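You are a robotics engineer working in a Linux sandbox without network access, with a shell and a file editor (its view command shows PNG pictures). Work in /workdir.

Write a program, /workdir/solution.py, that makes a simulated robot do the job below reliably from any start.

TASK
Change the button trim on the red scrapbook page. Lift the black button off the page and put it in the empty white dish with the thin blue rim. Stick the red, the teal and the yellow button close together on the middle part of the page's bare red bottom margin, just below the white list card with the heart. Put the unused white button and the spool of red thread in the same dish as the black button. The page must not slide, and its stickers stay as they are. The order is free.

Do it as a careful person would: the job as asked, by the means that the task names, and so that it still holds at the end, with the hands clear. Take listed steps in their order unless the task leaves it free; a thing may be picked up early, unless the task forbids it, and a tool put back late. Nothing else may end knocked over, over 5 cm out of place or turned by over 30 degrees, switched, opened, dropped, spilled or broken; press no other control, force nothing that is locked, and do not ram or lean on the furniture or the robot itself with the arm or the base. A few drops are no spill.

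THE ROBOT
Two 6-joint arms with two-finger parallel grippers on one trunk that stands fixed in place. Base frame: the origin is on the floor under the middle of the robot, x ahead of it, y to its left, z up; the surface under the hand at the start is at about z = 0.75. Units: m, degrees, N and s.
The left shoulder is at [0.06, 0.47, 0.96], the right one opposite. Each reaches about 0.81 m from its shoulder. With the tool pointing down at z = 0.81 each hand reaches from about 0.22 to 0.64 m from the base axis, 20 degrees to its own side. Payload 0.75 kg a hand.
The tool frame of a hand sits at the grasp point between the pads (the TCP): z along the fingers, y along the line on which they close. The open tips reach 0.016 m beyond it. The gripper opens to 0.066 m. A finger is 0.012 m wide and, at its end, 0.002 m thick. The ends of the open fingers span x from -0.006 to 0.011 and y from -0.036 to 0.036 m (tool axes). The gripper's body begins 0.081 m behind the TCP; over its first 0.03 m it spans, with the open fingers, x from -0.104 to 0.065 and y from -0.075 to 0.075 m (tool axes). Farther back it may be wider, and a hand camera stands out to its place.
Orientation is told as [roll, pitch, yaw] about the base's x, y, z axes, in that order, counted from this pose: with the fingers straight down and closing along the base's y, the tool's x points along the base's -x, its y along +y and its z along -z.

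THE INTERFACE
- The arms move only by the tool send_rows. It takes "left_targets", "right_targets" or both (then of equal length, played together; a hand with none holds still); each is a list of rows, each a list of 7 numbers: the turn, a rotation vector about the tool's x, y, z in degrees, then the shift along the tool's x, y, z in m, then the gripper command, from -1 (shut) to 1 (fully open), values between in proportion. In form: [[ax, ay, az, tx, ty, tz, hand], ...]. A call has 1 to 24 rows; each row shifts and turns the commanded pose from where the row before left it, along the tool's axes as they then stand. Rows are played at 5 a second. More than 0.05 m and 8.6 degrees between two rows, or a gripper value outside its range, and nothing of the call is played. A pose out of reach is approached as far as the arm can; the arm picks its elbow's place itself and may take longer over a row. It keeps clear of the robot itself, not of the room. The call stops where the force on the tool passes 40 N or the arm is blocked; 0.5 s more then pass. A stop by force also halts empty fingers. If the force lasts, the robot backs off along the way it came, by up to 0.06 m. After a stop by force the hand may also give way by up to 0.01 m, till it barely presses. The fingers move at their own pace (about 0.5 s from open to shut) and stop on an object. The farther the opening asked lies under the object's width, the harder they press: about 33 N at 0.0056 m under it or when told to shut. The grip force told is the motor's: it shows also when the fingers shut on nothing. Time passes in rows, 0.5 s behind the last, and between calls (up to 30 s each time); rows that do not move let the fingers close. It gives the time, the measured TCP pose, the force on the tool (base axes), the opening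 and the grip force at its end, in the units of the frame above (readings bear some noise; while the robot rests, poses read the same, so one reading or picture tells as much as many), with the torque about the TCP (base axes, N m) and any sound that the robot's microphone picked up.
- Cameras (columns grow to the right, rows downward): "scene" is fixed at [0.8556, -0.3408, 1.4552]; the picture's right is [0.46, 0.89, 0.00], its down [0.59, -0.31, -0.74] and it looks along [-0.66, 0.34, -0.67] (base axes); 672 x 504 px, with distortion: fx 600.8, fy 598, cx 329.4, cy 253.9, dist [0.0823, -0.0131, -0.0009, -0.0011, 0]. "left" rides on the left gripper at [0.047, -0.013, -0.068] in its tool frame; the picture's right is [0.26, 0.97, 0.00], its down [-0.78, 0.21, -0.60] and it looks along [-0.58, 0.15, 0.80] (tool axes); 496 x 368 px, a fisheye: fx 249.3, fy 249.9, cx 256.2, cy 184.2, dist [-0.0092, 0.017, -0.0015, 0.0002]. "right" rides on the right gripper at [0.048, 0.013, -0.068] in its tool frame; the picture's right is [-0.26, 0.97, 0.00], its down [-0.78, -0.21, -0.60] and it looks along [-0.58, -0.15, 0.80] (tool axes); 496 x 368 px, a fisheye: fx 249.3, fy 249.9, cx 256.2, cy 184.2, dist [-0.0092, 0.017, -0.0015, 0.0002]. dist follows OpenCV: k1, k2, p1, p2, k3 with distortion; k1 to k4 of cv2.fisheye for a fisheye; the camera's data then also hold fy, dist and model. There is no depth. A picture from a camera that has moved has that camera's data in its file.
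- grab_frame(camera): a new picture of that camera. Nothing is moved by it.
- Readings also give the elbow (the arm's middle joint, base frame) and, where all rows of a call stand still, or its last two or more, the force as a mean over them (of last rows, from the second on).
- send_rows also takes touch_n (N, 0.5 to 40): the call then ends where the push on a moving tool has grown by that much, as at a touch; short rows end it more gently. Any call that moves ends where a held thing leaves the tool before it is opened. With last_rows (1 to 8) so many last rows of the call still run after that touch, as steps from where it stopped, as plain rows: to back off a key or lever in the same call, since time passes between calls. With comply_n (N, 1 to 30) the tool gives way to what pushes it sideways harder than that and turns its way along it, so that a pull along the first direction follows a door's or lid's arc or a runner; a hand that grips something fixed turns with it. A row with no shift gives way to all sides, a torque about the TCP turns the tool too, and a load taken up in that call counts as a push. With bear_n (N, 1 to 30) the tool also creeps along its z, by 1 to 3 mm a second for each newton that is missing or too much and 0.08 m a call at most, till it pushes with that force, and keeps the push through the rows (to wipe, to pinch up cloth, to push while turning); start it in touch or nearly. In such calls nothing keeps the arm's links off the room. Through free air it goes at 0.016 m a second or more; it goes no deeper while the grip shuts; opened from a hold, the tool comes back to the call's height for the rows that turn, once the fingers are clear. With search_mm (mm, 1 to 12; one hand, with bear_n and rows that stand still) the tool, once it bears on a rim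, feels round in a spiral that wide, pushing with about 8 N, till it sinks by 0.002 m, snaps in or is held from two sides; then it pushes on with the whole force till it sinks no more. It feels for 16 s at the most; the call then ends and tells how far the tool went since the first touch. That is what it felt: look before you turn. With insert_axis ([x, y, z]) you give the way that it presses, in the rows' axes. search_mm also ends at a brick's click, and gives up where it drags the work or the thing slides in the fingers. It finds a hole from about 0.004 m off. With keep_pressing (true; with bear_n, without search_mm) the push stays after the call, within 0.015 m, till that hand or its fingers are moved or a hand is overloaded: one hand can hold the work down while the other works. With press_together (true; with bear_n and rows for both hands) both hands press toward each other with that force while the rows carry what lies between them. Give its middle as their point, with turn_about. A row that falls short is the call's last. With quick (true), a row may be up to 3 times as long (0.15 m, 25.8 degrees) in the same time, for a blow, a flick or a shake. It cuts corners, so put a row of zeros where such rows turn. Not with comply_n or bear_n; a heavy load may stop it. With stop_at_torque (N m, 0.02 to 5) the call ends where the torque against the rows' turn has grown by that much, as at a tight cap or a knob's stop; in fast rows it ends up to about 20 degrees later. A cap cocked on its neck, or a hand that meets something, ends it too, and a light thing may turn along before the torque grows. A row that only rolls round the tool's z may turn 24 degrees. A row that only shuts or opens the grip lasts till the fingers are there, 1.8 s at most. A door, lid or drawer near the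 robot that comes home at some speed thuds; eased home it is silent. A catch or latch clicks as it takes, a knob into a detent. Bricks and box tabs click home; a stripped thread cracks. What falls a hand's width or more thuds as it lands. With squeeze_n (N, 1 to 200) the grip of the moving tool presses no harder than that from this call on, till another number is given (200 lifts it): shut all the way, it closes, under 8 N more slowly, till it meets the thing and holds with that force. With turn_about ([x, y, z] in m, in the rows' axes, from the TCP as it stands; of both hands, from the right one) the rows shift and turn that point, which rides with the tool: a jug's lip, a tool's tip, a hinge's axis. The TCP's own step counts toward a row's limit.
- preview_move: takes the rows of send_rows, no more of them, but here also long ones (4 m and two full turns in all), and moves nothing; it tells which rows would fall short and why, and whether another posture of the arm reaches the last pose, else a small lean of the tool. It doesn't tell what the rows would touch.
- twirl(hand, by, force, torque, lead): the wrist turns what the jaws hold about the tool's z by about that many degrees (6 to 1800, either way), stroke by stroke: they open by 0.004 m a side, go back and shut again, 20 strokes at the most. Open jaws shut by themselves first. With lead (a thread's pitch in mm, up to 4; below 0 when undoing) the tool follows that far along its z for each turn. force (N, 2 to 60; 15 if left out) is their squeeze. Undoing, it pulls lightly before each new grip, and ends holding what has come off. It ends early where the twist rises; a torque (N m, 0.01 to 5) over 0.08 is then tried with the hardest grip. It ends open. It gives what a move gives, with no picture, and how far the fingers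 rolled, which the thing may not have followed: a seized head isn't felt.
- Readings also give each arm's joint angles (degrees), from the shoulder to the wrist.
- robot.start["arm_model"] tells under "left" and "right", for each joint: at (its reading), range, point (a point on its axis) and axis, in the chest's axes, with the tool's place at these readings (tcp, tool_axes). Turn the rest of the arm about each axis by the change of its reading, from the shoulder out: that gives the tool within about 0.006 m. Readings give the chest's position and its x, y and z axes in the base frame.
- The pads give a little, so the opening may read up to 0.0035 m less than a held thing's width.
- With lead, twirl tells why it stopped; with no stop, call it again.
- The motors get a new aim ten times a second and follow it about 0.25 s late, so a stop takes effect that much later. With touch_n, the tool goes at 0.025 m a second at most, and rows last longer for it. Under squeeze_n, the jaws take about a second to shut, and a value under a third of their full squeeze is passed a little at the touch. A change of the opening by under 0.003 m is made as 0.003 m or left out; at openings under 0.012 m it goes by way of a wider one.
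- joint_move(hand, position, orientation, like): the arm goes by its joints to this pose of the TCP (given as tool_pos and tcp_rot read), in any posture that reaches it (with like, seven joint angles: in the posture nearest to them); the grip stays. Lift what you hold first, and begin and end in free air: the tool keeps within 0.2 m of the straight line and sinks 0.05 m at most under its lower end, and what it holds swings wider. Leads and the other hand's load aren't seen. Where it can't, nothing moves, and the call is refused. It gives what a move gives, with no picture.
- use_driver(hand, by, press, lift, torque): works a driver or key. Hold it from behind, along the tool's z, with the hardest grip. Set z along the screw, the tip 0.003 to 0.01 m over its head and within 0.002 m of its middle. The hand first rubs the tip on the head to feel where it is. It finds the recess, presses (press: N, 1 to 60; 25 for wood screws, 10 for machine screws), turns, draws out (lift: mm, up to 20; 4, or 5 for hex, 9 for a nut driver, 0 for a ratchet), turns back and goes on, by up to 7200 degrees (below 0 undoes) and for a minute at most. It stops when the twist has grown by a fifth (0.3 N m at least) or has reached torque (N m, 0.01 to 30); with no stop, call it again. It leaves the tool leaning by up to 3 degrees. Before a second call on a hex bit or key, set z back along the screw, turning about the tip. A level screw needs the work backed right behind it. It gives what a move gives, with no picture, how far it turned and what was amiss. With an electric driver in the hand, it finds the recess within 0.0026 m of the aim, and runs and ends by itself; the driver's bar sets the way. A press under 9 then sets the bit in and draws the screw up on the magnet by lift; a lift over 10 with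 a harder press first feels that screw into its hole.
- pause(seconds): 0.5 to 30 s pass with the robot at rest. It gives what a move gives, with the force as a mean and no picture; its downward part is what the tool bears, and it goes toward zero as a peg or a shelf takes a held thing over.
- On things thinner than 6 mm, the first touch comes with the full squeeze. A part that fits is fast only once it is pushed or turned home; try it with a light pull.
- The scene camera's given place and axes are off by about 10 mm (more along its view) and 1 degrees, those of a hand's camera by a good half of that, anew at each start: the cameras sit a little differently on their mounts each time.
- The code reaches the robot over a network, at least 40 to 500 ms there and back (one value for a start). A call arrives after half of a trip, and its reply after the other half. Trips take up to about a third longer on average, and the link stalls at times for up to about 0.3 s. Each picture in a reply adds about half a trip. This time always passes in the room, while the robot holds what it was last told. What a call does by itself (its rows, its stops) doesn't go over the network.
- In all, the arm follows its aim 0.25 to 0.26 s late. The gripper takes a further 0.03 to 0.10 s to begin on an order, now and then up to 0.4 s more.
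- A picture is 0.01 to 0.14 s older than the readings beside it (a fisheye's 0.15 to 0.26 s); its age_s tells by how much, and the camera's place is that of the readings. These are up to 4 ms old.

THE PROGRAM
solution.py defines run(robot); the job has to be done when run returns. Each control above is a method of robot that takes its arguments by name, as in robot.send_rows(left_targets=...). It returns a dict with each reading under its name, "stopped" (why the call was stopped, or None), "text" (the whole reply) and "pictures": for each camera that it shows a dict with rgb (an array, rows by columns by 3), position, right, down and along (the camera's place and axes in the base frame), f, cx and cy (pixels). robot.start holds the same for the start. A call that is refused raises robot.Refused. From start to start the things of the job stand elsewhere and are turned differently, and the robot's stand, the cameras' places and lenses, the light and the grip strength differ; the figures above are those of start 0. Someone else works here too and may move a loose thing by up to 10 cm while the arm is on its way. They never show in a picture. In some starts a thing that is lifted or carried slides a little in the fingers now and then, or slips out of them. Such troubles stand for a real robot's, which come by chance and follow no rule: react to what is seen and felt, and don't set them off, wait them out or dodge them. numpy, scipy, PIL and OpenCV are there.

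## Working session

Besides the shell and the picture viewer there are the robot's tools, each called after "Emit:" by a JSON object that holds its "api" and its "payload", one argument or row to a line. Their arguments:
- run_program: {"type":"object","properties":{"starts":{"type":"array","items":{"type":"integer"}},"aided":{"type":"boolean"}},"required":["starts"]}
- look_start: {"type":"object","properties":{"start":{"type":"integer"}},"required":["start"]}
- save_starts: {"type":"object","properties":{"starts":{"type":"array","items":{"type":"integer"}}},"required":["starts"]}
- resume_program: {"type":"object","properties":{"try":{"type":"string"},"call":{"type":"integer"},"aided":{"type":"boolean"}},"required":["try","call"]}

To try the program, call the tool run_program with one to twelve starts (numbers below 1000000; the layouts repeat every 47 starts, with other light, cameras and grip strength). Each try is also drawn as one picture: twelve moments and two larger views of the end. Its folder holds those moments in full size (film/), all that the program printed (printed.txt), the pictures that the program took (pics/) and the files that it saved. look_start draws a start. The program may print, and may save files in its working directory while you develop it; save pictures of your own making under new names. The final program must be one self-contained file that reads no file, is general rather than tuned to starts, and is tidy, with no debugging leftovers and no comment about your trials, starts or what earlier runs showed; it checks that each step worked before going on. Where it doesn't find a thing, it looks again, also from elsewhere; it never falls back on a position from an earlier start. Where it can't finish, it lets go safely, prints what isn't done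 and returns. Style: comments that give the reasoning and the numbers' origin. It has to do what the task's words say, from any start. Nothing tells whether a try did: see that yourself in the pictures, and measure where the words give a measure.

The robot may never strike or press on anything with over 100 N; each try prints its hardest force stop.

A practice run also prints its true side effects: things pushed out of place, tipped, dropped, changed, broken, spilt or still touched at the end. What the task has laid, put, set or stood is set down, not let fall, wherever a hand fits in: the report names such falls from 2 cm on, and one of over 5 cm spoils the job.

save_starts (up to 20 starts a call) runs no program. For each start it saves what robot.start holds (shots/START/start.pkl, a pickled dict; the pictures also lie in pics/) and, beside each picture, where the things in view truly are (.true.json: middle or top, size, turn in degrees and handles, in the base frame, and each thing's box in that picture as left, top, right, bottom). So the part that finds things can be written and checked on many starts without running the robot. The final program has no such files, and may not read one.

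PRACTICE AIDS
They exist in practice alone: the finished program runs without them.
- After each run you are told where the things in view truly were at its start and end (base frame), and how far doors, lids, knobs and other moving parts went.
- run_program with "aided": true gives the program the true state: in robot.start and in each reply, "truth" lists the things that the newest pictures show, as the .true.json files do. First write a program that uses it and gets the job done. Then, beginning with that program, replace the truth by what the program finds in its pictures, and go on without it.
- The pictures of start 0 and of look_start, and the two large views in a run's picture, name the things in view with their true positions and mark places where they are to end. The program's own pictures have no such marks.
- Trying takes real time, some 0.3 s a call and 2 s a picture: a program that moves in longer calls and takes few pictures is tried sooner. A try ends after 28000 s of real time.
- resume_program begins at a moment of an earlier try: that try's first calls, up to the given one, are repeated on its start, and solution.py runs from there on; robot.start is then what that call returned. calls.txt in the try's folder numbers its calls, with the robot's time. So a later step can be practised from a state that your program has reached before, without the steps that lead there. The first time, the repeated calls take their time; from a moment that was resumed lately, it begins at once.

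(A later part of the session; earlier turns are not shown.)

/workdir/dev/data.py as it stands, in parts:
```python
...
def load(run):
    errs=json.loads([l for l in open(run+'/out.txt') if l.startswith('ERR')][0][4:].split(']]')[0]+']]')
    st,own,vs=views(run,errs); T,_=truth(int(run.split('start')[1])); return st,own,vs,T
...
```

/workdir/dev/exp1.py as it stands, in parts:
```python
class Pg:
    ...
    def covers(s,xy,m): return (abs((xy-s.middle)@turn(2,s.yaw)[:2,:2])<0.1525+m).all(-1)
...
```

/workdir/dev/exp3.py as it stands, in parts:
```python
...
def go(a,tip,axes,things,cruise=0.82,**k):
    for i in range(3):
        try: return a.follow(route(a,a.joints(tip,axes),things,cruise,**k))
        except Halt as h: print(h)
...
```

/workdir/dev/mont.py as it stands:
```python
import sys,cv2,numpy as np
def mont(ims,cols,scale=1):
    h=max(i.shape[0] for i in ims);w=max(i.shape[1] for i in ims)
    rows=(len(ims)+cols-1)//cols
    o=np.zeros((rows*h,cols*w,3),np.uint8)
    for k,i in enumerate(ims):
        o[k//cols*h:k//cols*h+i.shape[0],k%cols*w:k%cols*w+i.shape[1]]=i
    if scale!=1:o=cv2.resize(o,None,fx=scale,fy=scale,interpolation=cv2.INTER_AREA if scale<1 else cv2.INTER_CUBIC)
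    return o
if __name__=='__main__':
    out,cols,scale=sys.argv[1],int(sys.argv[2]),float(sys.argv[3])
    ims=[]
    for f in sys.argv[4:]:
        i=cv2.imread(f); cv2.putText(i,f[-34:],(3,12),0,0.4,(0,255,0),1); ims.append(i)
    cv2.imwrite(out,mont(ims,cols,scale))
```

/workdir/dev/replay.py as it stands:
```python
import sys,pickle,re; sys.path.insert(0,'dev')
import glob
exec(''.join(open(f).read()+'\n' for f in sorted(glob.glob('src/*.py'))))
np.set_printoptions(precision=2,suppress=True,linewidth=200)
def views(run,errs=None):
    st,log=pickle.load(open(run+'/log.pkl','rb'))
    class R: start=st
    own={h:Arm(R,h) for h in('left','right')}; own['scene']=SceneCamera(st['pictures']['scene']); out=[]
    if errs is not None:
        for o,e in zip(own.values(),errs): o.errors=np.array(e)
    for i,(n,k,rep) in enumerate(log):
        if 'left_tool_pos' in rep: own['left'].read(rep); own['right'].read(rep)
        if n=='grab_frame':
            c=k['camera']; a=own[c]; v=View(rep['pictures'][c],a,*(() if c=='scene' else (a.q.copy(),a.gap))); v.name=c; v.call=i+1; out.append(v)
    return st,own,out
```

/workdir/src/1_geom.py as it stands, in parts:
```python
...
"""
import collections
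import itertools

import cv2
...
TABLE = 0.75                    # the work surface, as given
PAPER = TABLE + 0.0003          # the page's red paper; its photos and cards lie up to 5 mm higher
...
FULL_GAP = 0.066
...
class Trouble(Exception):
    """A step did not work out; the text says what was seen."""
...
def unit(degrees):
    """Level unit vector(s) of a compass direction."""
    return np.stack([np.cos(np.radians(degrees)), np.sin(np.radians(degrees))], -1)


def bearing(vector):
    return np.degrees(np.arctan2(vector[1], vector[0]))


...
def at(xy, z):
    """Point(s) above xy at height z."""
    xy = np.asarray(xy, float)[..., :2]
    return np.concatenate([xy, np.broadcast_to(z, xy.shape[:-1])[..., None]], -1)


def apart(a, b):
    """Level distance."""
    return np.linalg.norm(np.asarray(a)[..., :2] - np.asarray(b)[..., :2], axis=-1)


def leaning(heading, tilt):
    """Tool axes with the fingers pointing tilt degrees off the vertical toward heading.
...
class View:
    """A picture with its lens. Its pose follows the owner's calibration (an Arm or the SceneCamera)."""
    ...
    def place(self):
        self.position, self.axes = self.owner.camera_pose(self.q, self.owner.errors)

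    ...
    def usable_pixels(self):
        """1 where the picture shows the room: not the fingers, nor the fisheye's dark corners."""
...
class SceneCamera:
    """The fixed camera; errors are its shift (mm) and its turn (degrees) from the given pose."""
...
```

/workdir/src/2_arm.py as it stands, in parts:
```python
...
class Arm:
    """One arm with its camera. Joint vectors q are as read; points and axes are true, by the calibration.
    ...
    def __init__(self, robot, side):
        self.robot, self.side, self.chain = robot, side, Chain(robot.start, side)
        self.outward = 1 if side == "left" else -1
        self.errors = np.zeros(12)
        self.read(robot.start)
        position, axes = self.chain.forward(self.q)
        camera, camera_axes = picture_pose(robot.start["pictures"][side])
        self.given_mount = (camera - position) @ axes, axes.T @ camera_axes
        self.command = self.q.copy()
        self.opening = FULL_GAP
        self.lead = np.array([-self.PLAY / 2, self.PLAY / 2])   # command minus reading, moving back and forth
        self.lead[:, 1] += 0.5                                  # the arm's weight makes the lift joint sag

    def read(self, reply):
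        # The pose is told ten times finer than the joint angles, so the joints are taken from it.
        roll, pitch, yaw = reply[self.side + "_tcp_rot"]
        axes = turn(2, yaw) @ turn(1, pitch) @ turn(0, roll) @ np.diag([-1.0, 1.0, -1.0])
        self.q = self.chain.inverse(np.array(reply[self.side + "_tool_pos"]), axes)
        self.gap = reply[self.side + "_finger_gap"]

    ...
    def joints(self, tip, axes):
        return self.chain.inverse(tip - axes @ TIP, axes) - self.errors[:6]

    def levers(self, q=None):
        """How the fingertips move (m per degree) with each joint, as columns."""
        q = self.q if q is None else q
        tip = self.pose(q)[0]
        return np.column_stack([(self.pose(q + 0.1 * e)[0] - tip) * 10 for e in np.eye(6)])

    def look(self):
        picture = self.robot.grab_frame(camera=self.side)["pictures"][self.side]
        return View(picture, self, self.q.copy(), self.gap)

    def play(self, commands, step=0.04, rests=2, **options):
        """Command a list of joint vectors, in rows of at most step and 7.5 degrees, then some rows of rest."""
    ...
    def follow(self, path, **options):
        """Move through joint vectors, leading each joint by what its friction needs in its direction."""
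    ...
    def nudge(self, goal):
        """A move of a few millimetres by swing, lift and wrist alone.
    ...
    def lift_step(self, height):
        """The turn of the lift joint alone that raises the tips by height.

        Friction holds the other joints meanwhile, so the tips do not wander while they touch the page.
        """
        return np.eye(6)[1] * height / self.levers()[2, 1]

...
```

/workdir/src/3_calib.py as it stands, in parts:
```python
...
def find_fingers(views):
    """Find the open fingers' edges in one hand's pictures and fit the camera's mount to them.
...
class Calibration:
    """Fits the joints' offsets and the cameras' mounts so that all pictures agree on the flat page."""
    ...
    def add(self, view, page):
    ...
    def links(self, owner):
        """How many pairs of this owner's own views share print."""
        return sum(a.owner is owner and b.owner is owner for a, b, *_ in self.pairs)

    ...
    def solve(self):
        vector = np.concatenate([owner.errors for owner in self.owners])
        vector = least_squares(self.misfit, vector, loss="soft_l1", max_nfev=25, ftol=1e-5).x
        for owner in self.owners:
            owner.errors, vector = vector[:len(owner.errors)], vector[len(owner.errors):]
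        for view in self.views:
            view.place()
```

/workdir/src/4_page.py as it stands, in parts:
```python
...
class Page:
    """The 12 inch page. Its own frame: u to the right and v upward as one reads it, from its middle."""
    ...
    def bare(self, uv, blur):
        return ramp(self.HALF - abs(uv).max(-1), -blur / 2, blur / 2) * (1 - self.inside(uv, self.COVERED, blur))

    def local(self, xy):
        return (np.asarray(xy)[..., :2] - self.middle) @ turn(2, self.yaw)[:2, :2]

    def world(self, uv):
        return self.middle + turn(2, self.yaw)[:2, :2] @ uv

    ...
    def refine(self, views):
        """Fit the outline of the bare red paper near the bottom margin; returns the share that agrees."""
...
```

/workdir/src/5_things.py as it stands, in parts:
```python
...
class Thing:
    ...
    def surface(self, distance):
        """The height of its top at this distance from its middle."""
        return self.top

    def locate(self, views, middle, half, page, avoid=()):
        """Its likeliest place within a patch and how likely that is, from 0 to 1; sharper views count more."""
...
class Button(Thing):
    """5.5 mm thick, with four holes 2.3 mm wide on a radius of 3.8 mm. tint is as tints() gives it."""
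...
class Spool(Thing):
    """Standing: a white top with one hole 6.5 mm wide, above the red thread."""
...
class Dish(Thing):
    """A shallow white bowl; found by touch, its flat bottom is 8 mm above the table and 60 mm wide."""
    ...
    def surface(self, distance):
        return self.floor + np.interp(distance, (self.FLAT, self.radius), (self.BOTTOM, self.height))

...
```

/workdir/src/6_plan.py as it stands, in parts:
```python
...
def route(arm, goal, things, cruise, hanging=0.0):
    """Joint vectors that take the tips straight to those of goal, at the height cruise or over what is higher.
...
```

View /workdir/pics/m1.png

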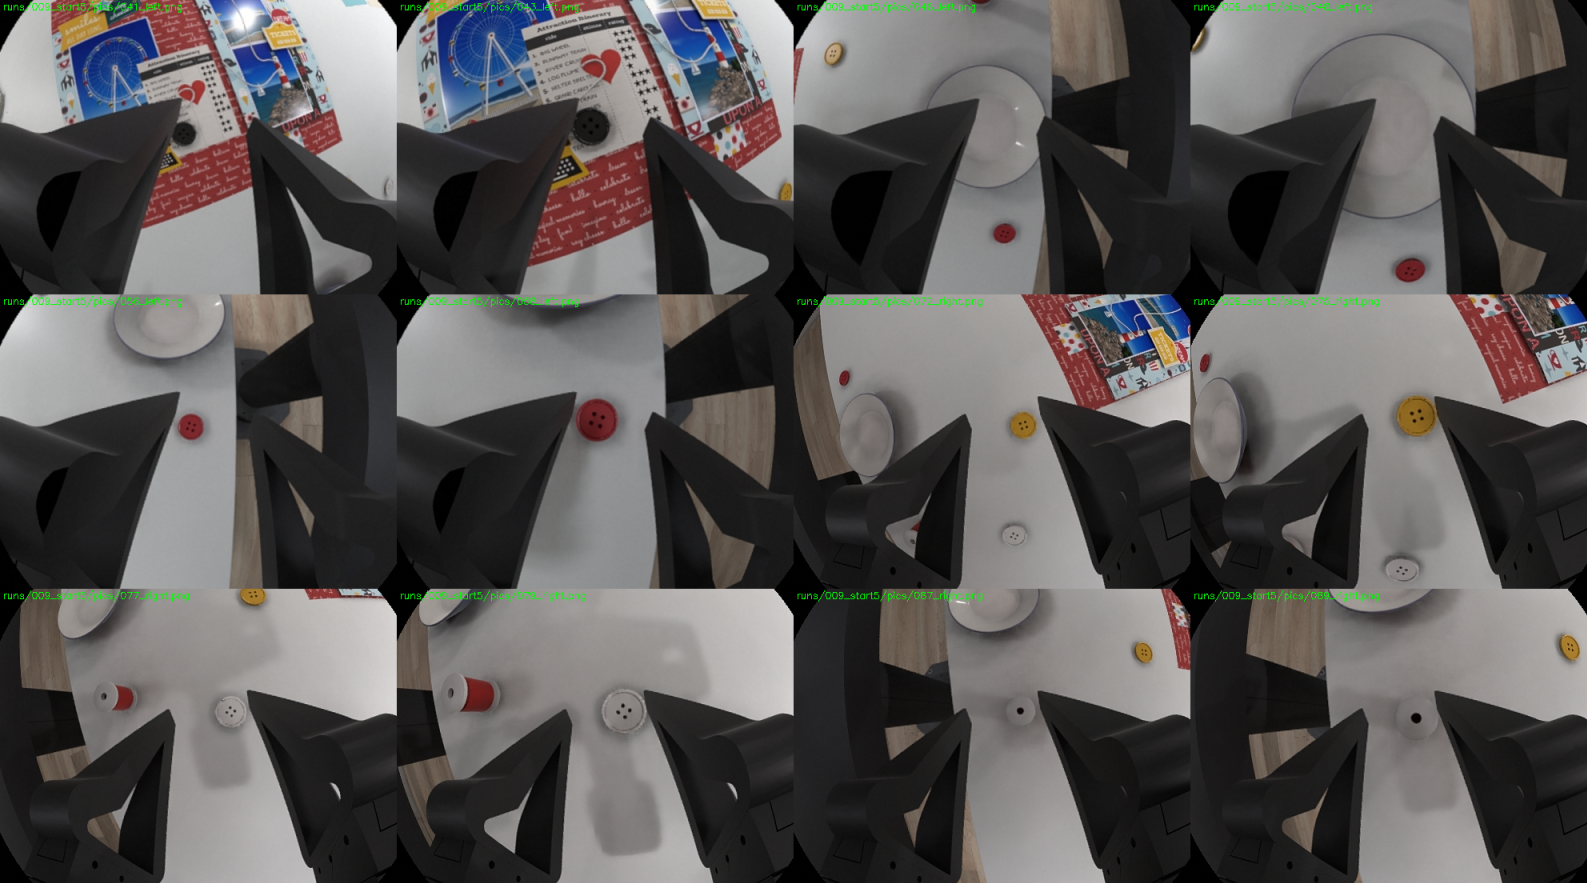

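```bash
cd /workdir && cat runs/007_start0/out.txt | cut -c1-140 | sed -n 1,120p
```

```text
None [ 47.86  71.57  80.2   10.51  64.16 148.57]
None [ 27.39  41.23  48.05  24.26  74.87 107.04]
None [ 32.5   38.02  62.84  25.23  41.9  130.88]
None [ 40.88  35.62  59.    29.98  50.27 114.21]
None [ 51.07  52.75  73.71  11.65  41.9  158.36]
None [ -47.3    73.16   82.18  -10.43   63.59 -148.48]
None [ -26.57   42.89   50.58  -24.47   74.06 -106.17]
None [ -32.09   39.45   65.19  -25.42   40.55 -130.47]
None [ -40.45   36.71   60.78  -29.89   49.76 -113.72]
None [ -50.7    53.52   75.26  -11.28   41.31 -158.47]
[array([-1.1 , -0.29, -0.31,  4.11, -0.73, -2.49,  1.29,  1.61,  4.13, -0.27,  0.01,  0.58]), array([ 0.78, -0.73, -1.37, -1.3 , -0.65,  1.2
black    tip [-1.4  0.4  9.1] cmd-tip [-1.7 -0.7 -4.4] lag [-0.18 -0.17  0.56  0.44 -0.58 -0.39] F [-5.7  6.3  5.4] gap 0.0598
black    tip [ 0.1 -1.3  9.6] cmd-tip [ 0.1  2.9 -6. ] lag [ 0.12 -0.33  0.45  0.38 -0.31 -0.06] F [ 3.6 -5.6  4.3] gap 0.0598
black    tip [-0.2  0.9  2.6] cmd-tip [ 0.2  2.1 -3.6] lag [ 0.11  0.07  0.87  0.41 -0.64 -0.08] F [-13.7  14.4   5.2] gap 0.0598
black    tip [ 0.2 -1.3 -0.3] cmd-tip [0.7 1.7 0.1] lag [ 0.09  0.37  0.85  0.5  -0.46 -0.36] F [ 0.4 -1.4  2.5] gap 0.0598
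PUSH black button [ 0. -6.] page [-0.4 -5.6]
black    tip [ 1.2  0.5 13.1] cmd-tip [-0.8  1.7 -8.7] lag [ 0.02 -1.14 -0.84 -0.15  0.48  0.02] F [-19.5  20.7   6.5] gap 0.0318
black    tip [ 0.7 -0.7  8.2] cmd-tip [-3.5  0.2 -8.9] lag [-0.17 -0.66  0.15 -0.16 -0.11  0.05] F [-16.8  19.4   4.4] gap 0.0318
black    tip [ 0.5 -0.8  6.2] cmd-tip [ -4.    1.1 -10.1] lag [-0.14 -0.69  0.25 -0.26 -0.04  0.1 ] F [-8.4 12.2  5.8] gap 0.0318
black    tip [-0.2  0.7  1.9] cmd-tip [-4.   0.4 -9. ] lag [-0.13 -0.44  0.59 -0.28 -0.41  0.12] F [-21.4  24.    5.5] gap 0.0318
black    tip [ 0.7 -2.6  2. ] cmd-tip [-4.1  1.2 -9.6] lag [-0.12 -0.46  0.64 -0.24 -0.29  0.11] F [ 5.3 -5.7  2.7] gap 0.0318
black    tip [-1.6  1.1 -0.5] cmd-tip [-3.2  1.5 -8.3] lag [-0.11 -0.43  0.52  0.01 -0.17  0.03] F [-8.3  9.2  3.8] gap 0.0318
shut     tip [-1.8  1.2 -0.1] cmd-tip [-3.1  1.4 -8.6] lag [-0.1  -0.44  0.64  0.14 -0.37 -0.17] F [-20.7  23.9   4.8] gap 0.022
lifted   tip [ 1.6 -2.1 13.2] cmd-tip [ 2.  -5.  23.3] lag [-0.09  2.33  0.62 -0.22 -0.12  0.22] F [ 10.7 -12.2  -9.2] gap 0.022
page [0.15 0.06] [0.47 0.18]
black    tip [ 0.4  0.3 11.9] cmd-tip [-2.  -0.6 -8. ] lag [-0.14 -1.09 -0.67 -0.93  0.17  0.83] F [-7.5  9.5  6.3] gap 0.022
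black    tip [-0.4 -0.1  7.3] cmd-tip [ 0.3  1.5 -7.3] lag [ 0.25 -0.95 -0.54 -0.86 -0.07  0.87] F [-8.2  9.7  6.1] gap 0.022
black    tip [-0.3  0.2  4.4] cmd-tip [ 0.6  1.4 -6.7] lag [ 0.35 -0.82 -0.48 -1.03 -0.3   1.09] F [-10.6  11.7   6.7] gap 0.022
black    tip [1.2 0.1 4. ] cmd-tip [-0.6  1.3 -7.7] lag [ 0.18 -0.93 -0.44 -0.9  -0.13  1.07] F [-11.4  13.    7.8] gap 0.022
black    tip [0.8 0.6 3.5] cmd-tip [-2.8  0.9 -8.1] lag [-0.19 -0.95 -0.29 -0.44  0.23  0.53] F [-7.7 13.4  4.5] gap 0.022
black    tip [1.3 0.4 4. ] cmd-tip [-4.1  0.9 -9.5] lag [-0.2  -1.06 -0.39 -1.26  0.24  1.14] F [-3.3  4.1  6.4] gap 0.022
black    tip [ 0.6 -0.9  3.8] cmd-tip [ -4.6   1.8 -10.3] lag [-0.22 -1.07 -0.24 -1.19  0.3   1.27] F [-0.8  2.3  5.6] gap 0.022
black    tip [-1.8  0.8  0.6] cmd-tip [-2.9  1.1 -8.1] lag [-0.18 -0.93 -0.21 -0.35  0.17  0.52] F [-5.5 10.2  4.6] gap 0.022
press    tip [-1.7  1.2 -1.1] cmd-tip [-3.4  1.2 -8.4] lag [-0.21 -0.95 -0.24 -0.58  0.26  0.86] F [-4.8  7.2  6.2] gap 0.022
unload   tip [-2.   1.7 -0.9] cmd-tip [ 0.1 -3.6  5.4] lag [-0.13  0.54 -0.18 -0.52 -0.09  0.53] F [-0.9  3.4 -2.3] gap 0.022
open     tip [-0.8 -0.7  0.3] cmd-tip [-1.1 -1.3  4.1] lag [-0.11  0.52 -0.17 -1.39  0.4   1.34] F [  7.7 -11.8  -4. ] gap 0.029
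lifted   tip [ 3.  -5.9 24.5] cmd-tip [ 2.  -5.7 15.4] lag [-0.05  1.58 -0.18 -0.64 -0.17  0.8 ] F [ 3.7 -3.3 -9.9] gap 0.029
page [array([0.16, 0.12]), array([0.1 , 0.01]), array([ 0.09, -0.09]), array([ 0.2 , -0.14])]
teal     tip [ 0.6  0.2 10.3] cmd-tip [-4.5  5.5 -8.8] lag [ 0.24 -0.84  0.25  1.39  0.11 -1.43] F [-2.  -1.1  5.9] gap 0.0318
teal     tip [-0.6 -0.4  9. ] cmd-tip [-5.2  4.4 -9.7] lag [-0.08 -0.93  0.22  1.64 -0.23 -1.66] F [-0.1  0.7  4.5] gap 0.0318
teal     tip [-0.6  0.1  5.1] cmd-tip [-4.6  4.4 -9.8] lag [-0.07 -0.97  0.21  1.44 -0.35 -1.11] F [-0.9  1.   6.9] gap 0.0318
teal     tip [ 0.1 -0.3  2.6] cmd-tip [-4.8  4.6 -9.3] lag [ 0.03 -0.93  0.16  1.63 -0.08 -1.47] F [-1.6  1.7  6.5] gap 0.0318
teal     tip [ 0.3 -0.3  2.4] cmd-tip [ -5.4   4.9 -10. ] lag [ 0.02 -1.    0.21  1.64 -0.09 -1.49] F [0.5 1.  5.5] gap 0.0318
teal     tip [-0.4  0.1  1. ] cmd-tip [-5.   4.7 -9.7] lag [ 0.02 -0.99  0.15  1.71 -0.06 -1.63] F [-0.1  0.5  5. ] gap 0.0318
teal     tip [ 0.1  0.6 -0.9] cmd-tip [-5.1  4.1 -8.8] lag [-0.07 -0.85  0.13  1.91 -0.06 -1.8 ] F [-1.3  2.2  5. ] gap 0.0318
shut     tip [-0.4  1.4 -1.4] cmd-tip [-4.6  3.4 -8.3] lag [ 0.   -0.91  0.02  1.44  0.15 -1.1 ] F [-1.4  4.2  9. ] gap 0.022
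lifted   tip [ 9.2 -3.6 27.1] cmd-tip [ 3.2 -0.7  8.7] lag [ 0.01  1.1  -0.2   1.27  0.11 -1.  ] F [  5.5  -3.4 -10.3] gap 0.022
teal     tip [-1.6  0.5  6.9] cmd-tip [-3.2  1.1 -7.9] lag [-0.09 -0.51  0.35 -0.1  -0.11 -0.04] F [-27.5  20.9   5.5] gap 0.022
teal     tip [ 0.4 -0.3  6.9] cmd-tip [-3.7  1.4 -7.9] lag [-0.09 -0.55  0.18 -0.05  0.23 -0.07] F [-5.8  6.5  3.8] gap 0.022
teal     tip [ 0.4 -0.5  6.7] cmd-tip [-4.1  1.9 -9.6] lag [-0.06 -0.72  0.13 -0.08  0.32  0.03] F [ 3.6 -2.6  3.6] gap 0.022
teal     tip [-0.6  0.9  1.5] cmd-tip [-3.5  1.1 -8.1] lag [-0.05 -0.71 -0.05 -0.21  0.31  0.11] F [-26.9  22.2   6. ] gap 0.022
teal     tip [0.2 0.5 0.7] cmd-tip [-4.   0.3 -8.3] lag [-0.17 -0.46  0.56 -0.3  -0.36  0.24] F [-24.4  21.4   4.9] gap 0.022
teal     tip [ 1.7 -0.9  1.6] cmd-tip [-4.1  0.5 -9.3] lag [-0.21 -0.45  0.75 -0.21 -0.59  0.14] F [-8.1  6.9  5.5] gap 0.022
teal     tip [-0.9 -0.6 -0.9] cmd-tip [-4.9  1.7 -8. ] lag [-0.15 -0.54  0.11  0.16  0.59 -0.34] F [ 2.8 -1.3  2.1] gap 0.022
press    tip [-1.4 -0.4 -1.2] cmd-tip [-4.8  2.  -9.7] lag [-0.06 -0.7   0.19 -0.21  0.41  0.17] F [-18.3  15.5   5.1] gap 0.022
unload   tip [-1.9 -0.3 -1. ] cmd-tip [-1.  -1.1  4. ] lag [-0.06  0.49  0.28 -0.24  0.14  0.15] F [11.8 -8.7 -3. ] gap 0.022
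open     tip [-1.9 -0.3 -1. ] cmd-tip [-1.  -1.1  4. ] lag [-0.06  0.49  0.28 -0.24  0.14  0.15] F [-5.2  4.3 -1. ] gap 0.029
lifted   tip [ 1.4 -4.2 16.6] cmd-tip [ 2.9 -3.6 21.7] lag [-0.    1.94  0.21 -0.2   0.2  -0.15] F [ 24.6 -21.   -8.3] gap 0.029
page [array([0.01, 0.11]), array([-1.06,  0.48]), array([-1.07,  0.49]), array([-1.13,  0.26])]
yellow   tip [ 0.5  1.5 12.6] cmd-tip [ -4.6   5.5 -12.1] lag [ 0.08 -0.91  0.52 -0.5   0.26  0.04] F [ 3.3 -4.4  5. ] gap 0.0367
yellow   tip [-0.9  0.9  7.4] cmd-tip [ -5.8   3.4 -11.5] lag [-0.28 -0.9   0.48 -0.12 -0.14 -0.28] F [ 2.3 -0.6  5.1] gap 0.0367
yellow   tip [ 0.2 -0.3  4.4] cmd-tip [ -6.    3.7 -10.9] lag [-0.2  -0.83  0.44 -0.22  0.19 -0.2 ] F [ 1.9 -0.6  5.4] gap 0.0367
yellow   tip [-0.3 -0.   2.8] cmd-tip [ -5.9   3.9 -10.8] lag [-0.2  -0.83  0.33  0.21  0.35 -0.57] F [ 4.3 -4.3  5. ] gap 0.0367
yellow   tip [-0.8  0.5  1.3] cmd-tip [ -4.9   3.5 -10.3] lag [-0.17 -0.85  0.22  0.29  0.27 -0.68] F [ 1.2 -1.   5.1] gap 0.0367
yellow   tip [ 1.   0.6 -0.2] cmd-tip [-6.2  2.8 -9.8] lag [-0.23 -0.8   0.25 -0.23  0.38 -0.13] F [1.7 0.5 4.1] gap 0.0367
shut     tip [ 0.6  0.6 -0.4] cmd-tip [-5.8  2.7 -9.6] lag [-0.18 -0.8   0.26 -0.49  0.34  0.16] F [-5.2  6.7  5.4] gap 0.0269
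lifted   tip [ 3.5 -5.5 19.7] cmd-tip [ 0.3 -3.4 15.5] lag [-0.06  1.68  0.25 -0.42  0.33 -0.09] F [ 6.6 -8.5 -9.7] gap 0.0269
yellow   tip [-4.2  1.8  5.4] cmd-tip [ -2.6   4.6 -10.2] lag [ 0.1  -0.52  0.77  0.23 -0.43 -0.11] F [-8.3  5.7  5.4] gap 0.0269
yellow   tip [0.2 0.  6.7] cmd-tip [ -5.2   2.2 -11.5] lag [-0.25 -0.69  0.62  0.43 -0.34 -0.44] F [ 3.1 -1.3  4.8] gap 0.0269
yellow   tip [ 0.1 -0.4  5.6] cmd-tip [ -5.1   2.9 -12.1] lag [-0.2  -0.72  0.65  0.45 -0.32 -0.53] F [0.2 1.1 5.3] gap 0.0269
yellow   tip [ 0.1 -0.1  3.5] cmd-tip [ -5.2   3.  -12.6] lag [-0.12 -0.91  0.36  0.37  0.08 -0.13] F [ 6.2 -2.1  3.9] gap 0.0269
yellow   tip [ 0.1 -0.1  3.2] cmd-tip [ -5.5   3.3 -13.3] lag [-0.1  -1.01  0.26  0.36  0.25 -0.14] F [ 6.7 -3.3  3.9] gap 0.0269
yellow   tip [-0.  -0.2  2.1] cmd-tip [ -5.7   3.5 -13.2] lag [-0.09 -1.    0.24  0.44  0.36 -0.25] F [ 4.6 -2.4  5.3] gap 0.0269
yellow   tip [-1.   0.8 -0.4] cmd-tip [ -5.    2.8 -11.8] lag [-0.11 -1.02 -0.11  0.62  0.6  -0.64] F [ 6.  -2.8  4.4] gap 0.0269
press    tip [-1.5  0.9 -1. ] cmd-tip [ -5.1   3.1 -13.2] lag [-0.04 -1.2  -0.16  0.35  0.62 -0.07] F [-14.9   9.9   7.3] gap 0.0269
press    tip [-1.4  0.8 -1. ] cmd-tip [ -5.8   3.6 -15.1] lag [-0.05 -1.33 -0.04  0.35  0.51 -0.13] F [-9.3  6.7  9.4] gap 0.0269
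press    tip [-1.3  0.5 -1. ] cmd-tip [ -6.4   4.4 -17.1] lag [-0.07 -1.49 -0.09  0.67  0.62 -0.6 ] F [1.4 0.1 9. ] gap 0.0269
press    tip [-1.3  0.6 -1. ] cmd-tip [ -7.    4.7 -19.1] lag [-0.07 -1.72 -0.19  0.67  0.73 -0.36] F [-12.9   8.7   9. ] gap 0.0269
press    tip [-1.2  0.5 -1. ] cmd-tip [ -7.7   5.2 -21.1] lag [-0.06 -1.88 -0.13  0.65  0.71 -0.33] F [-12.6   9.6  10.3] gap 0.0269
held     tip [-1.2  0.5 -1.2] cmd-tip [ -7.6   5.2 -20.9] lag [-0.11 -1.79  0.03  0.71  0.48 -0.46] F [-12.    7.9  10.5] gap 0.0269
unload   tip [-1.3  0.4 -1.1] cmd-tip [-1.5  0.7  0.8] lag [-0.05  0.24  0.2   0.33  0.32 -0.07] F [-4.7  2.7  0. ] gap 0.0269
open     tip [-2.1  0.9 -1.1] cmd-tip [-0.7  0.2  0.9] lag [-0.11  0.27  0.29  0.35 -0.1  -0.43] F [-5.2  2.3 -0.2] gap 0.0339
lifted   tip [ 2.  -1.9 15.6] cmd-tip [ 3.6 -3.3 19.4] lag [-0.09  1.89  0.25  0.18 -0.14 -0.21] F [13.2 -8.6 -8.4] gap 0.0339
page [array([ 0.03, -0.59]), array([ 0.  , -0.61]), array([-0.66, -0.16]), array([-0.74, -0.17])]
teal     tip [-1.4  0.5  7.1] cmd-tip [ -3.8   1.3 -10.4] lag [-0.08 -0.91 -0.   -0.21  0.11  0.1 ] F [-17.3  14.9   4.9] gap 0.0598
teal     tip [-1.5  0.2  7.1] cmd-tip [ -2.4   1.1 -10.5] lag [-0.08 -0.95 -0.02 -0.09 -0.27  0.  ] F [-11.3  11.    5.5] gap 0.0598
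teal     tip [ 0.5 -0.7  4.7] cmd-tip [ -3.    1.7 -10.2] lag [-0.06 -0.85  0.08 -0.07 -0.05  0.06] F [-8.6  8.2  6.7] gap 0.0598
teal     tip [-0.2 -0.9  3.4] cmd-tip [ -4.7   3.1 -11.2] lag [-0.04 -0.96 -0.17  0.2   0.84 -0.13] F [ 5.2 -4.4  3.3] gap 0.0598
teal     tip [0.6 0.8 2.9] cmd-tip [ -3.2   3.8 -11.6] lag [ 0.07 -1.05 -0.27  0.25  0.72 -0.41] F [-5.   4.   4.5] gap 0.0598
teal     tip [-0.3  1.5 -0.8] cmd-tip [-3.5 -0.4 -8.2] lag [-0.3  -0.83 -0.28  0.35  0.07 -0.44] F [-19.5  17.    6.2] gap 0.0598
PUSH teal button [-4.  -1.6] page [-4.06 -1.36]
yellow   tip [ 0.5  0.8 12.7] cmd-tip [ -5.8   2.  -12.8] lag [-0.29 -0.95  0.33  0.56 -0.05 -0.95] F [ 4.4 -1.6  5.3] gap 0.0605
yellow   tip [-0.2 -0.6  8.4] cmd-tip [ -5.7   2.7 -13.2] lag [-0.17 -1.14 -0.04  0.63  0.52 -0.85] F [ 3.8 -2.2  4.4] gap 0.0605
yellow   tip [-1.3  0.7  3.2] cmd-tip [ -4.6   2.  -11.3] lag [-0.17 -0.95  0.09  0.38  0.09 -0.64] F [-8.9  7.4  5.2] gap 0.0605
yellow   tip [0.2 0.5 1.7] cmd-tip [-3.   1.1 -9.6] lag [-0.12 -0.85  0.12 -0.04 -0.28  0.13] F [-11.    9.9   5.1] gap 0.0605
yellow   tip [-0.2  0.7  0.1] cmd-tip [-2.8  0.4 -9. ] lag [-0.18 -0.82  0.1  -0.04 -0.41  0.17] F [-13.3  10.5   6.7] gap 0.0605
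PUSH yellow button [0.6 2.6] page [0.09 0.07]
```

```bash
cd /workdir && python3 dev/mont.py pics/m1.png 4 0.8 runs/007_start0/pics/{067,070,072,089,113,116,118,131,139,157,184,218}_left.png; python3 - <<'E'
import pickle
st,log=pickle.load(open('/workdir/runs/007_start0/log.pkl','rb'))
print(log[68][2]['text']); print(log[68][2].keys())
E
```

```text
time: 106.9
left_tool_pos: [0.4524, 0.1013, 0.767]
left_tcp_rot: [-0.1, 34.5, 179.1]
left_ft_force: [-0.8, 2.3, 5.6]
left_moment: [0.18, 0.04, 0.22]
left_finger_gap: 0.022
left_grip_force: 18.4
left_joint angles: [52.8, 42.5, 0.0, 91.8, -52.4, 34.4, -86.7]
left_elbow: [0.2091, 0.2739, 1.141]
right_tool_pos: [0.2988, -0.4215, 1.0143]
right_tcp_rot: [-0.6, 10.6, -110.4]
right_ft_force: [0.5, 0.0, 0.3]
right_moment: [-0.05, 0.02, -0.03]
right_finger_gap: 0.0661
right_grip_force: 0.1
right_joint angles: [3.4, -24.1, 0.0, 123.2, 10.3, 77.3, 111.7]
right_elbow: [-0.008, -0.474, 1.258]
left joints allow a turn about the tool's z of: [80.0, -260.0]
chest position: [-0.0001, -0.0001, 0.9599]
chest axes: [[1.0, 0.0, 0.0], [0.0, 1.0, 0.0], [0.0, 0.0, 1.0]]
stops so far: 2, the hardest at 40 N
dict_keys(['stopped', 'text', 'time', 'left_tool_pos', 'left_tcp_rot', 'left_ft_force', 'left_moment', 'left_finger_gap', 'left_grip_force', 'left_joint angles', 'left_elbow', 'right_tool_pos', 'right_tcp_rot', 'right_ft_force', 'right_moment', 'right_finger_gap', 'right_grip_force', 'right_joint angles', 'right_elbow', "left joints allow a turn about the tool's z of", 'chest position', 'chest axes', 'stops so far', 'truth', 'pictures'])
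```

View /workdir/pics/m1.png

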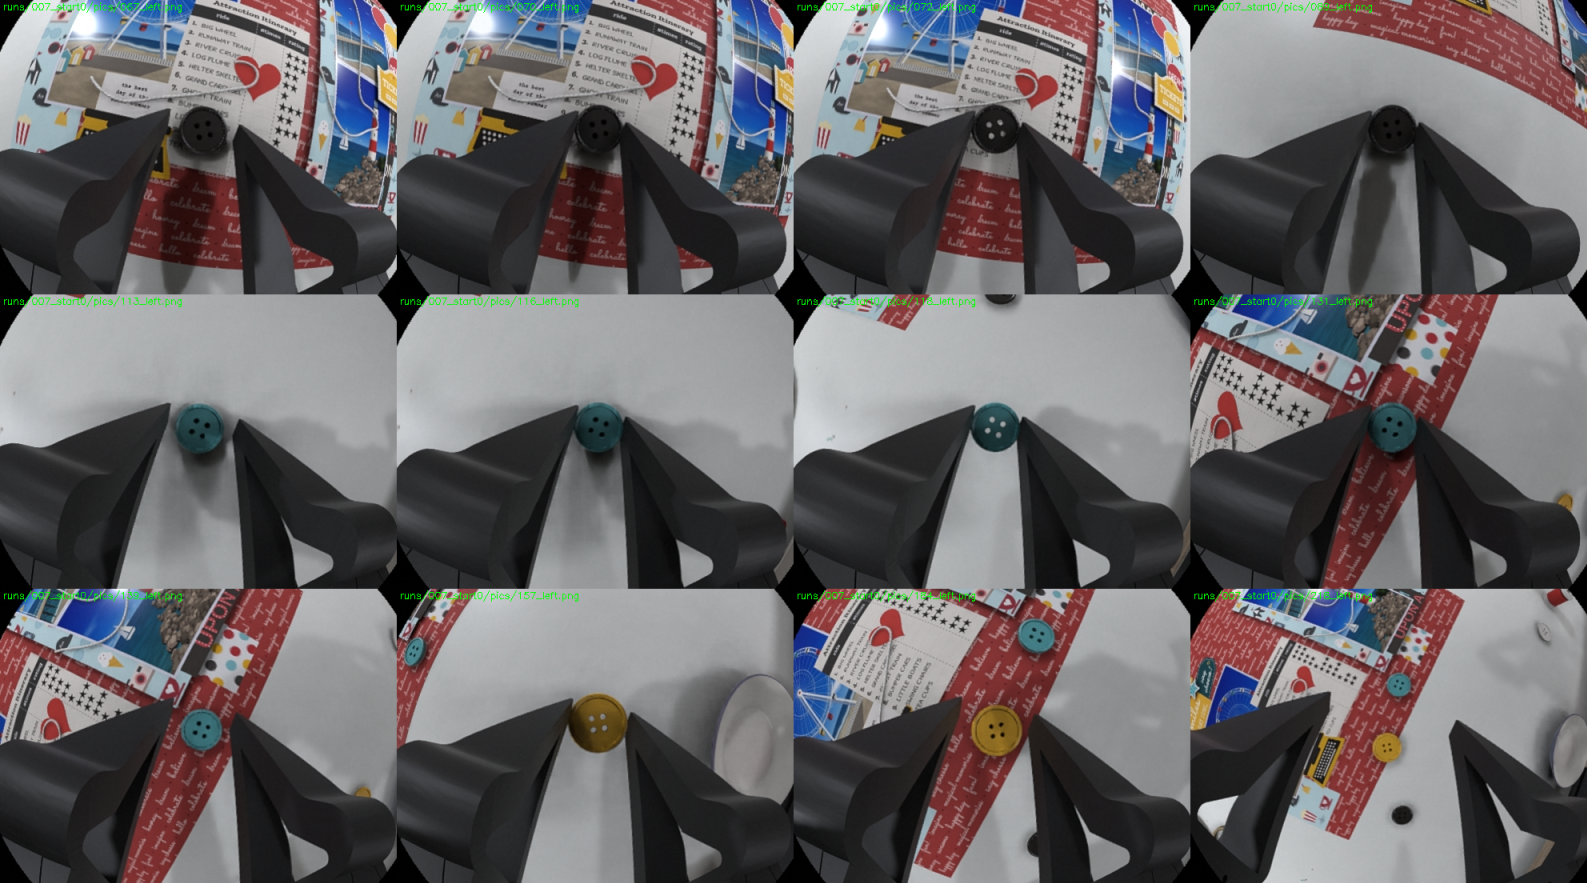

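```bash
cd /workdir && python3 dev/mont.py pics/m1.png 4 0.9 runs/007_start0/pics/{170,177,179,181,196,198,211,213}_left.png; python3 - <<'E'
import pickle
st,log=pickle.load(open('/workdir/runs/007_start0/log.pkl','rb'))
for i in list(range(168,185))+list(range(194,218)):
    n,k,r=log[i]
    s=''
    for t in r.get('truth',[]):
        if t['name']=='self-adhesive button' and t['centre'][0]>0.48 or t['name'] in('scrapbook page','page bottom margin'): s+=' %s%s y%s t%s'%(t['name'][:4],t.get('centre',t.get('top')),t.get('yaw'),t.get('tilt'))
    if n=='grab_frame': print(i+1,n,s)
E
cat runs/007_start0/printed.txt | head -20
```

```text
170 grab_frame  page[0.511, -0.002, 0.75] y-94.0 tNone self[0.51, -0.034, 0.753] y90.0 t0 self[0.512, 0.029, 0.753] y-58.0 t0 scra[0.64, -0.024, 0.752] y-94.0 t0
176 grab_frame  page[0.511, -0.002, 0.75] y-94.0 tNone self[0.51, -0.034, 0.753] y90.0 t0 self[0.512, 0.029, 0.753] y-58.0 t0 scra[0.64, -0.024, 0.752] y-94.0 t0
182 grab_frame  page[0.511, -0.002, 0.75] y-94.0 tNone self[0.51, -0.034, 0.753] y90.0 t0 self[0.512, 0.029, 0.753] y-58.0 t0 scra[0.64, -0.024, 0.752] y-94.0 t0
184 grab_frame  page[0.511, -0.002, 0.75] y-94.0 tNone self[0.51, -0.034, 0.753] y90.0 t0 self[0.498, 0.026, 0.753] y-57.0 t0 scra[0.64, -0.024, 0.752] y-94.0 t0Traceback (most recent call last):
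  File "<stdin>", line 4, in <module>
IndexError: list index out of range
```

View /workdir/pics/m1.png

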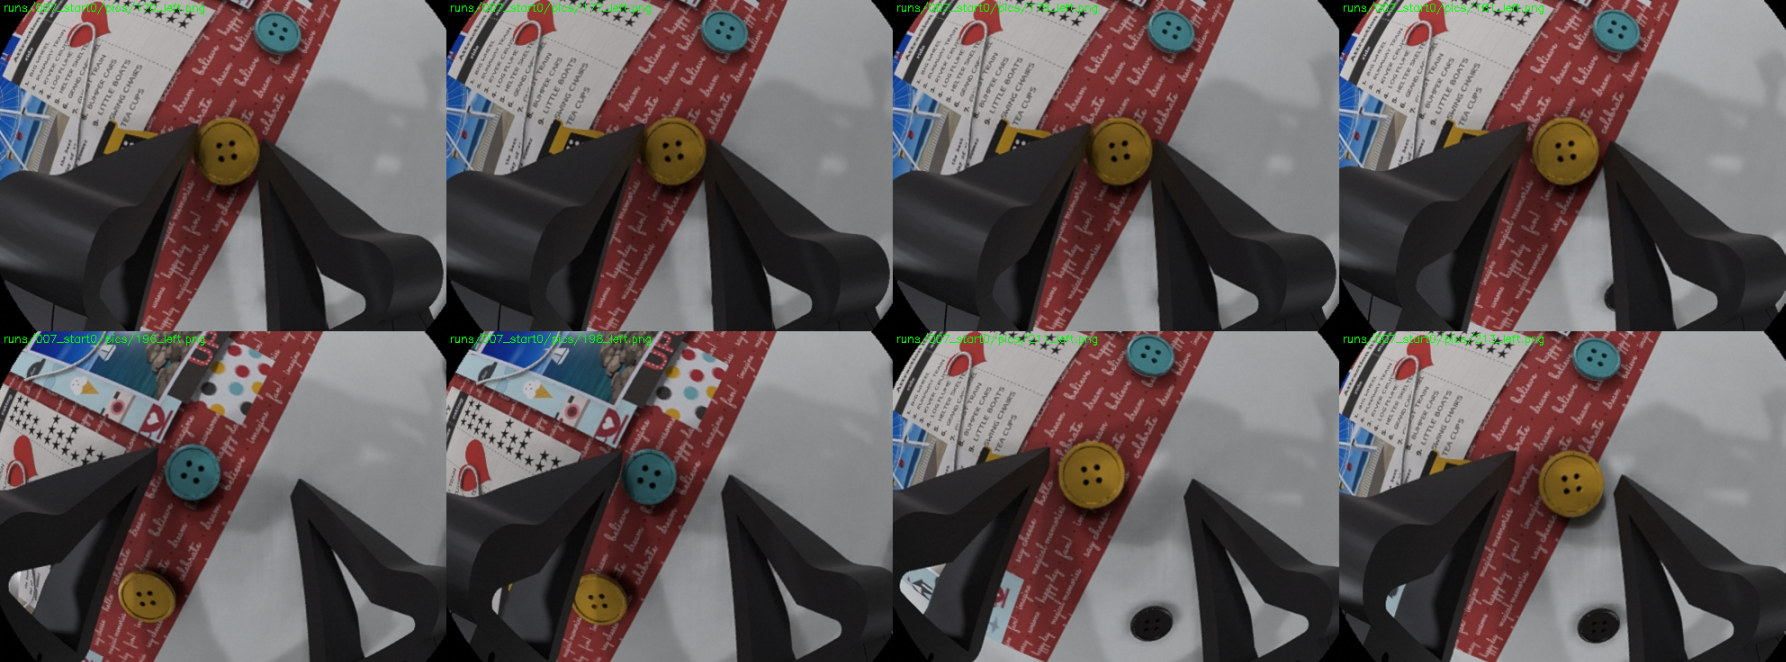

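```bash
cd /workdir && cat > src/7_bench.py <<'E'
# ---------------------------------------------------------------- knowing the table

WHOLE_TABLE = (0.45, 0.0), np.array([0.28, 0.45])      # middle and half size of what the hands can reach
NEARBY = 0.12           # someone may move a thing by up to 0.1 m
SURE = 0.5              # a likeness above that of the scraps and the print
CARD = TABLE + 0.0016   # the top of the list card, on which the black button sticks


class Bench:
    """The arms, the cameras and what they have seen on the table."""

    def __init__(self, robot):
        self.robot, self.page = robot, None
        self.arms = [Arm(robot, side) for side in ("left", "right")]
        self.scene = SceneCamera(robot.start["pictures"]["scene"])
        self.dish, self.spool = Dish("dish", 0.11, 0.024), Spool("spool", 0.028, 0.043)
        self.black, self.white = Button("black button", 0.023, (0, 0), dark=True), Button("white button", 0.03, (0, 0))
        self.red, self.teal = Button("red button", 0.025, (0.98, 0.08)), Button("teal button", 0.023, (-0.49, 0.05))
        self.yellow = Button("yellow button", 0.028, (0.25, -0.89))
        # The spool comes before the red button, whose search must leave out the red thread.
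        self.things = [self.dish, self.spool, self.black, self.white, self.red, self.teal, self.yellow]

    def around(self, *but):
        """The things that a hand has to keep clear of."""
        return [thing for thing in self.things if thing.xy is not None and thing not in but]

    def overview(self):
        return View(self.robot.grab_frame(camera="scene")["pictures"]["scene"], self.scene)

    def travel(self, arm, tip, axes):
        """Take the tips to a point: an empty hand above the spool's height, a load no higher than it must go."""
        load = arm.load
        cruise, hanging = (TABLE + 0.04, load.grip_height) if load else (TABLE + 0.075, 0.0)
        if self.spool.xy is None:
            cruise += 0.04
        for tries_left in (2, 1, 0):
            try:
                return arm.follow(route(arm, arm.joints(tip, axes), self.around(load), cruise, hanging))
            except Halt:        # mostly the joints' friction, which the robot takes for a force
                arm.check_load()
                if not tries_left:
                    raise

    def park(self, arm):
        """Beside the shoulder, out of the other arm's way and of the scene camera's view."""
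        tip = np.array([0.3, 0.42 * arm.outward, 1.0])
        if np.linalg.norm(arm.tip - tip) > 0.05:
            arm.opening = FULL_GAP
            self.travel(arm, tip, leaning(-70 * arm.outward, 10))

    def use(self, arm):
        self.park(self.arms[arm is self.arms[0]])
        return arm

    def look_from(self, arm, xy, back, aside, z, turned, tilt):
        """A picture of xy, taken from nearer the shoulder and to one side, with the hand turned inward."""
        radial = bearing(xy - arm.chain.shoulder[:2])
        while True:
            tip = at(xy - back * unit(radial) + aside * arm.outward * unit(radial + 90), z)
            axes = leaning(radial - turned * arm.outward, tilt)
            if arm.joints(tip, axes)[2] > 45:
                break
            back, tilt = back + 0.01, min(tilt + 1, 42)
        self.travel(arm, tip, axes)
        return arm.look()

    def find_page(self):
        """A first place of the page: from the scene camera, else from the hands' cameras high over the table."""
        views = [self.overview()]
        for arm, aside in itertools.product(self.arms, (0.0, 0.25)):
            with contextlib.suppress(Trouble):
                self.page = Page(views)
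                return views[0]
            views.append(self.look_from(self.use(arm), np.array([0.6, aside * arm.outward]), 0.15, 0, 1.05, 20, 35))
        self.page = Page(views)
        return views[0]

    def calibrate(self):
        """Show each hand's camera the page in postures like those of the work, and fit. Returns the views."""
        for arm in self.arms:
            self.park(arm)
        calibration, views = Calibration([*self.arms, self.scene]), [self.find_page()]
        calibration.add(views[0], self.page)
        margin = self.page.world((0, -0.1))
        for arm in sorted(self.arms, key=lambda arm: -apart(margin, arm.chain.shoulder)):
            own = [self.use(arm).look()]
            # Heights, sides, turns and tilts differ, so that each joint's offset shows in its own way.
            for stand in ((0.22, -0.05, 1.0, 30, 20), (0.12, 0.1, 0.93, 50, 25), (0.08, 0.08, 0.85, 20, 32),
                          (0.08, -0.03, 0.85, 45, 32), (0.12, -0.08, 0.92, 20, 30)):
                with contextlib.suppress(Halt):
                    own.append(self.look_from(arm, margin, *stand))
            calibration.fingers[arm] = find_fingers(own)
            for view in own:
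                view.place()
                view.valid = view.usable_pixels()
                calibration.add(view, self.page)
            if calibration.links(arm) < 2:
                raise Trouble(f"the {arm.side} camera's pictures of the page do not match")
            views += own
        calibration.solve()
        self.page = Page(views)
        if self.page.refine(views) < SURE:
            raise Trouble("the page's margin is not to be made out")
        return views

    def in_dish(self, xy):
        return xy is not None and self.dish.xy is not None and apart(xy, self.dish.xy) < self.dish.radius - 0.01

    def floor_at(self, xy):
        if self.in_dish(xy):
            return self.dish.surface(apart(xy, self.dish.xy))
        if self.page.covers(xy):
            return PAPER if self.page.bare(self.page.local(xy), 0.002) > 0.5 else CARD
        return TABLE

    def note(self, thing, xy):
        """Record where a thing is; the dish takes its contents along."""
        if thing is self.dish:
            for other in self.around(thing):
                if self.in_dish(other.xy):
                    other.xy = other.xy + xy - thing.xy
        else:
            thing.floor = self.floor_at(xy)
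        thing.xy = xy

    def spot(self, thing, views, middle, half, but=()):
        """Look for a thing in a patch of these views and note its place; tells whether it was there."""
        twins = [self.spool.xy] if thing is self.red and self.spool.xy is not None else []
        xy, likeness = thing.locate(views, middle, half, self.page, [*twins, *but])
        if likeness > SURE:
            self.note(thing, xy)
        return likeness > SURE

    def watch(self, arm):
        """A new picture from this hand; it also tells whether the tall things still stand where they did."""
        view = arm.look()
        for thing in self.around(arm.load):
            if thing in (self.dish, self.spool) and apart(thing.xy, arm.tip) < 0.25:
                self.spot(thing, [view], thing.xy, NEARBY)
        return view

    def search(self, thing, arm):
        """Look for a thing anew: about its last place, then all over the table with both hands."""
        last = arm.tip[:2] if thing.xy is None else thing.xy
        stands = [(arm, last, back, aside) for back, aside in ((0.04, 0.0), (0.12, 0.04), (-0.03, -0.04))]
        if not arm.load:
            arm.opening = FULL_GAP
            stands += [(looker, np.array([x, y * looker.outward]), 0.06, 0.0) for looker in self.arms
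                       for x, y in ((0.36, 0.28), (0.52, 0.28), (0.66, 0.08), (0.5, 0.05), (0.34, 0.05))]
        views = []
        for looker, xy, back, aside in stands:
            with contextlib.suppress(Halt):
                views.append(self.look_from(self.use(looker), xy, back, aside, TABLE + 0.13, 40, 34))
                if self.spot(thing, views[-3:] + [self.overview()], *WHOLE_TABLE):
                    return
        raise Trouble(f"the {thing.name} is not to be seen")

    def survey(self):
        views = self.calibrate()
        self.black.floor = CARD
        for thing in self.things:
            self.spot(thing, views, *WHOLE_TABLE)
        for thing in self.things:
            if thing.xy is None:
                with contextlib.suppress(Trouble):
                    self.search(thing, self.arms[0])
E
python3 - <<'E'
import re
p='/workdir/src/1_geom.py'; s=open(p).read()
s=s.replace("import collections\n","import collections\nimport contextlib\n")
open(p,'w').write(s)
p='/workdir/src/2_arm.py'; s=open(p).read()
s=s.replace("        self.opening = FULL_GAP\n","        self.opening, self.load = FULL_GAP, None\n")
s+='''
    def check_load(self):
        """The pads give, so a held thing reads up to 3.5 mm thinner than it is."""
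        load = self.load
        if load and not -0.0045 < self.gap - 2 * load.radius < 0.002:
            load.xy, self.load = self.tip[:2], None
            raise Trouble(f"the {load.name} is not held: the fingers are {self.gap * 1000:.0f} mm apart")

    def aim(self, goal, tolerance):
        """Bring the tips to where the lift joint alone takes them down to goal; tells how far off they stay."""
        for tries_left in range(5, -1, -1):
            lever = self.levers()[:, 1]
            arc, height = lever / lever[2], self.tip[2] - goal[2]
            miss = apart(self.tip, goal + arc * height)
            if miss < tolerance or not tries_left:
                return miss
            # Each nudge goes down a little: turning the lift joint round would cost its whole play.
            self.nudge(goal + arc * max(height - 0.0008, min(height, 0.004)))

    def sink(self, z):
        """Lower the tips to z by the lift joint, which sticks and slips by about a millimetre."""
        for _ in range(6):
            rest = self.tip[2] - z
            if rest < 0.0005:
                break
            self.play([self.command - self.lift_step(max(rest - 0.001, 0.001))], step=0.0015, rests=1)

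    def relax(self):
        """Take the lift joint's command back into its play, so that the hand neither presses nor rises."""
        command = self.command.copy()
        command[1] = self.q[1] + 0.2
        self.play([command], step=0.006, rests=0)

    def rise(self, height):
        self.follow([self.q + self.lift_step(height)], step=0.008, rests=1)
'''
open(p,'w').write(s)
E
cat dev/exp1.py | head -5; grep -n "def views" -A12 dev/replay.py | head -3
```

```text
class Pg:
    def __init__(s,mg,yaw): s.yaw=yaw; s.middle=np.array(mg[:2])+turn(2,yaw)[:2,:2]@[0.013,0.130]
    def covers(s,xy,m): return (abs((xy-s.middle)@turn(2,s.yaw)[:2,:2])<0.1525+m).all(-1)
def ring(view,xy,r,z,half=0.02):
    for st,h in((0.001,half),(0.0002,0.001)):
5:def views(run,errs=None):
6-    st,log=pickle.load(open(run+'/log.pkl','rb'))
7-    class R: start=st
```

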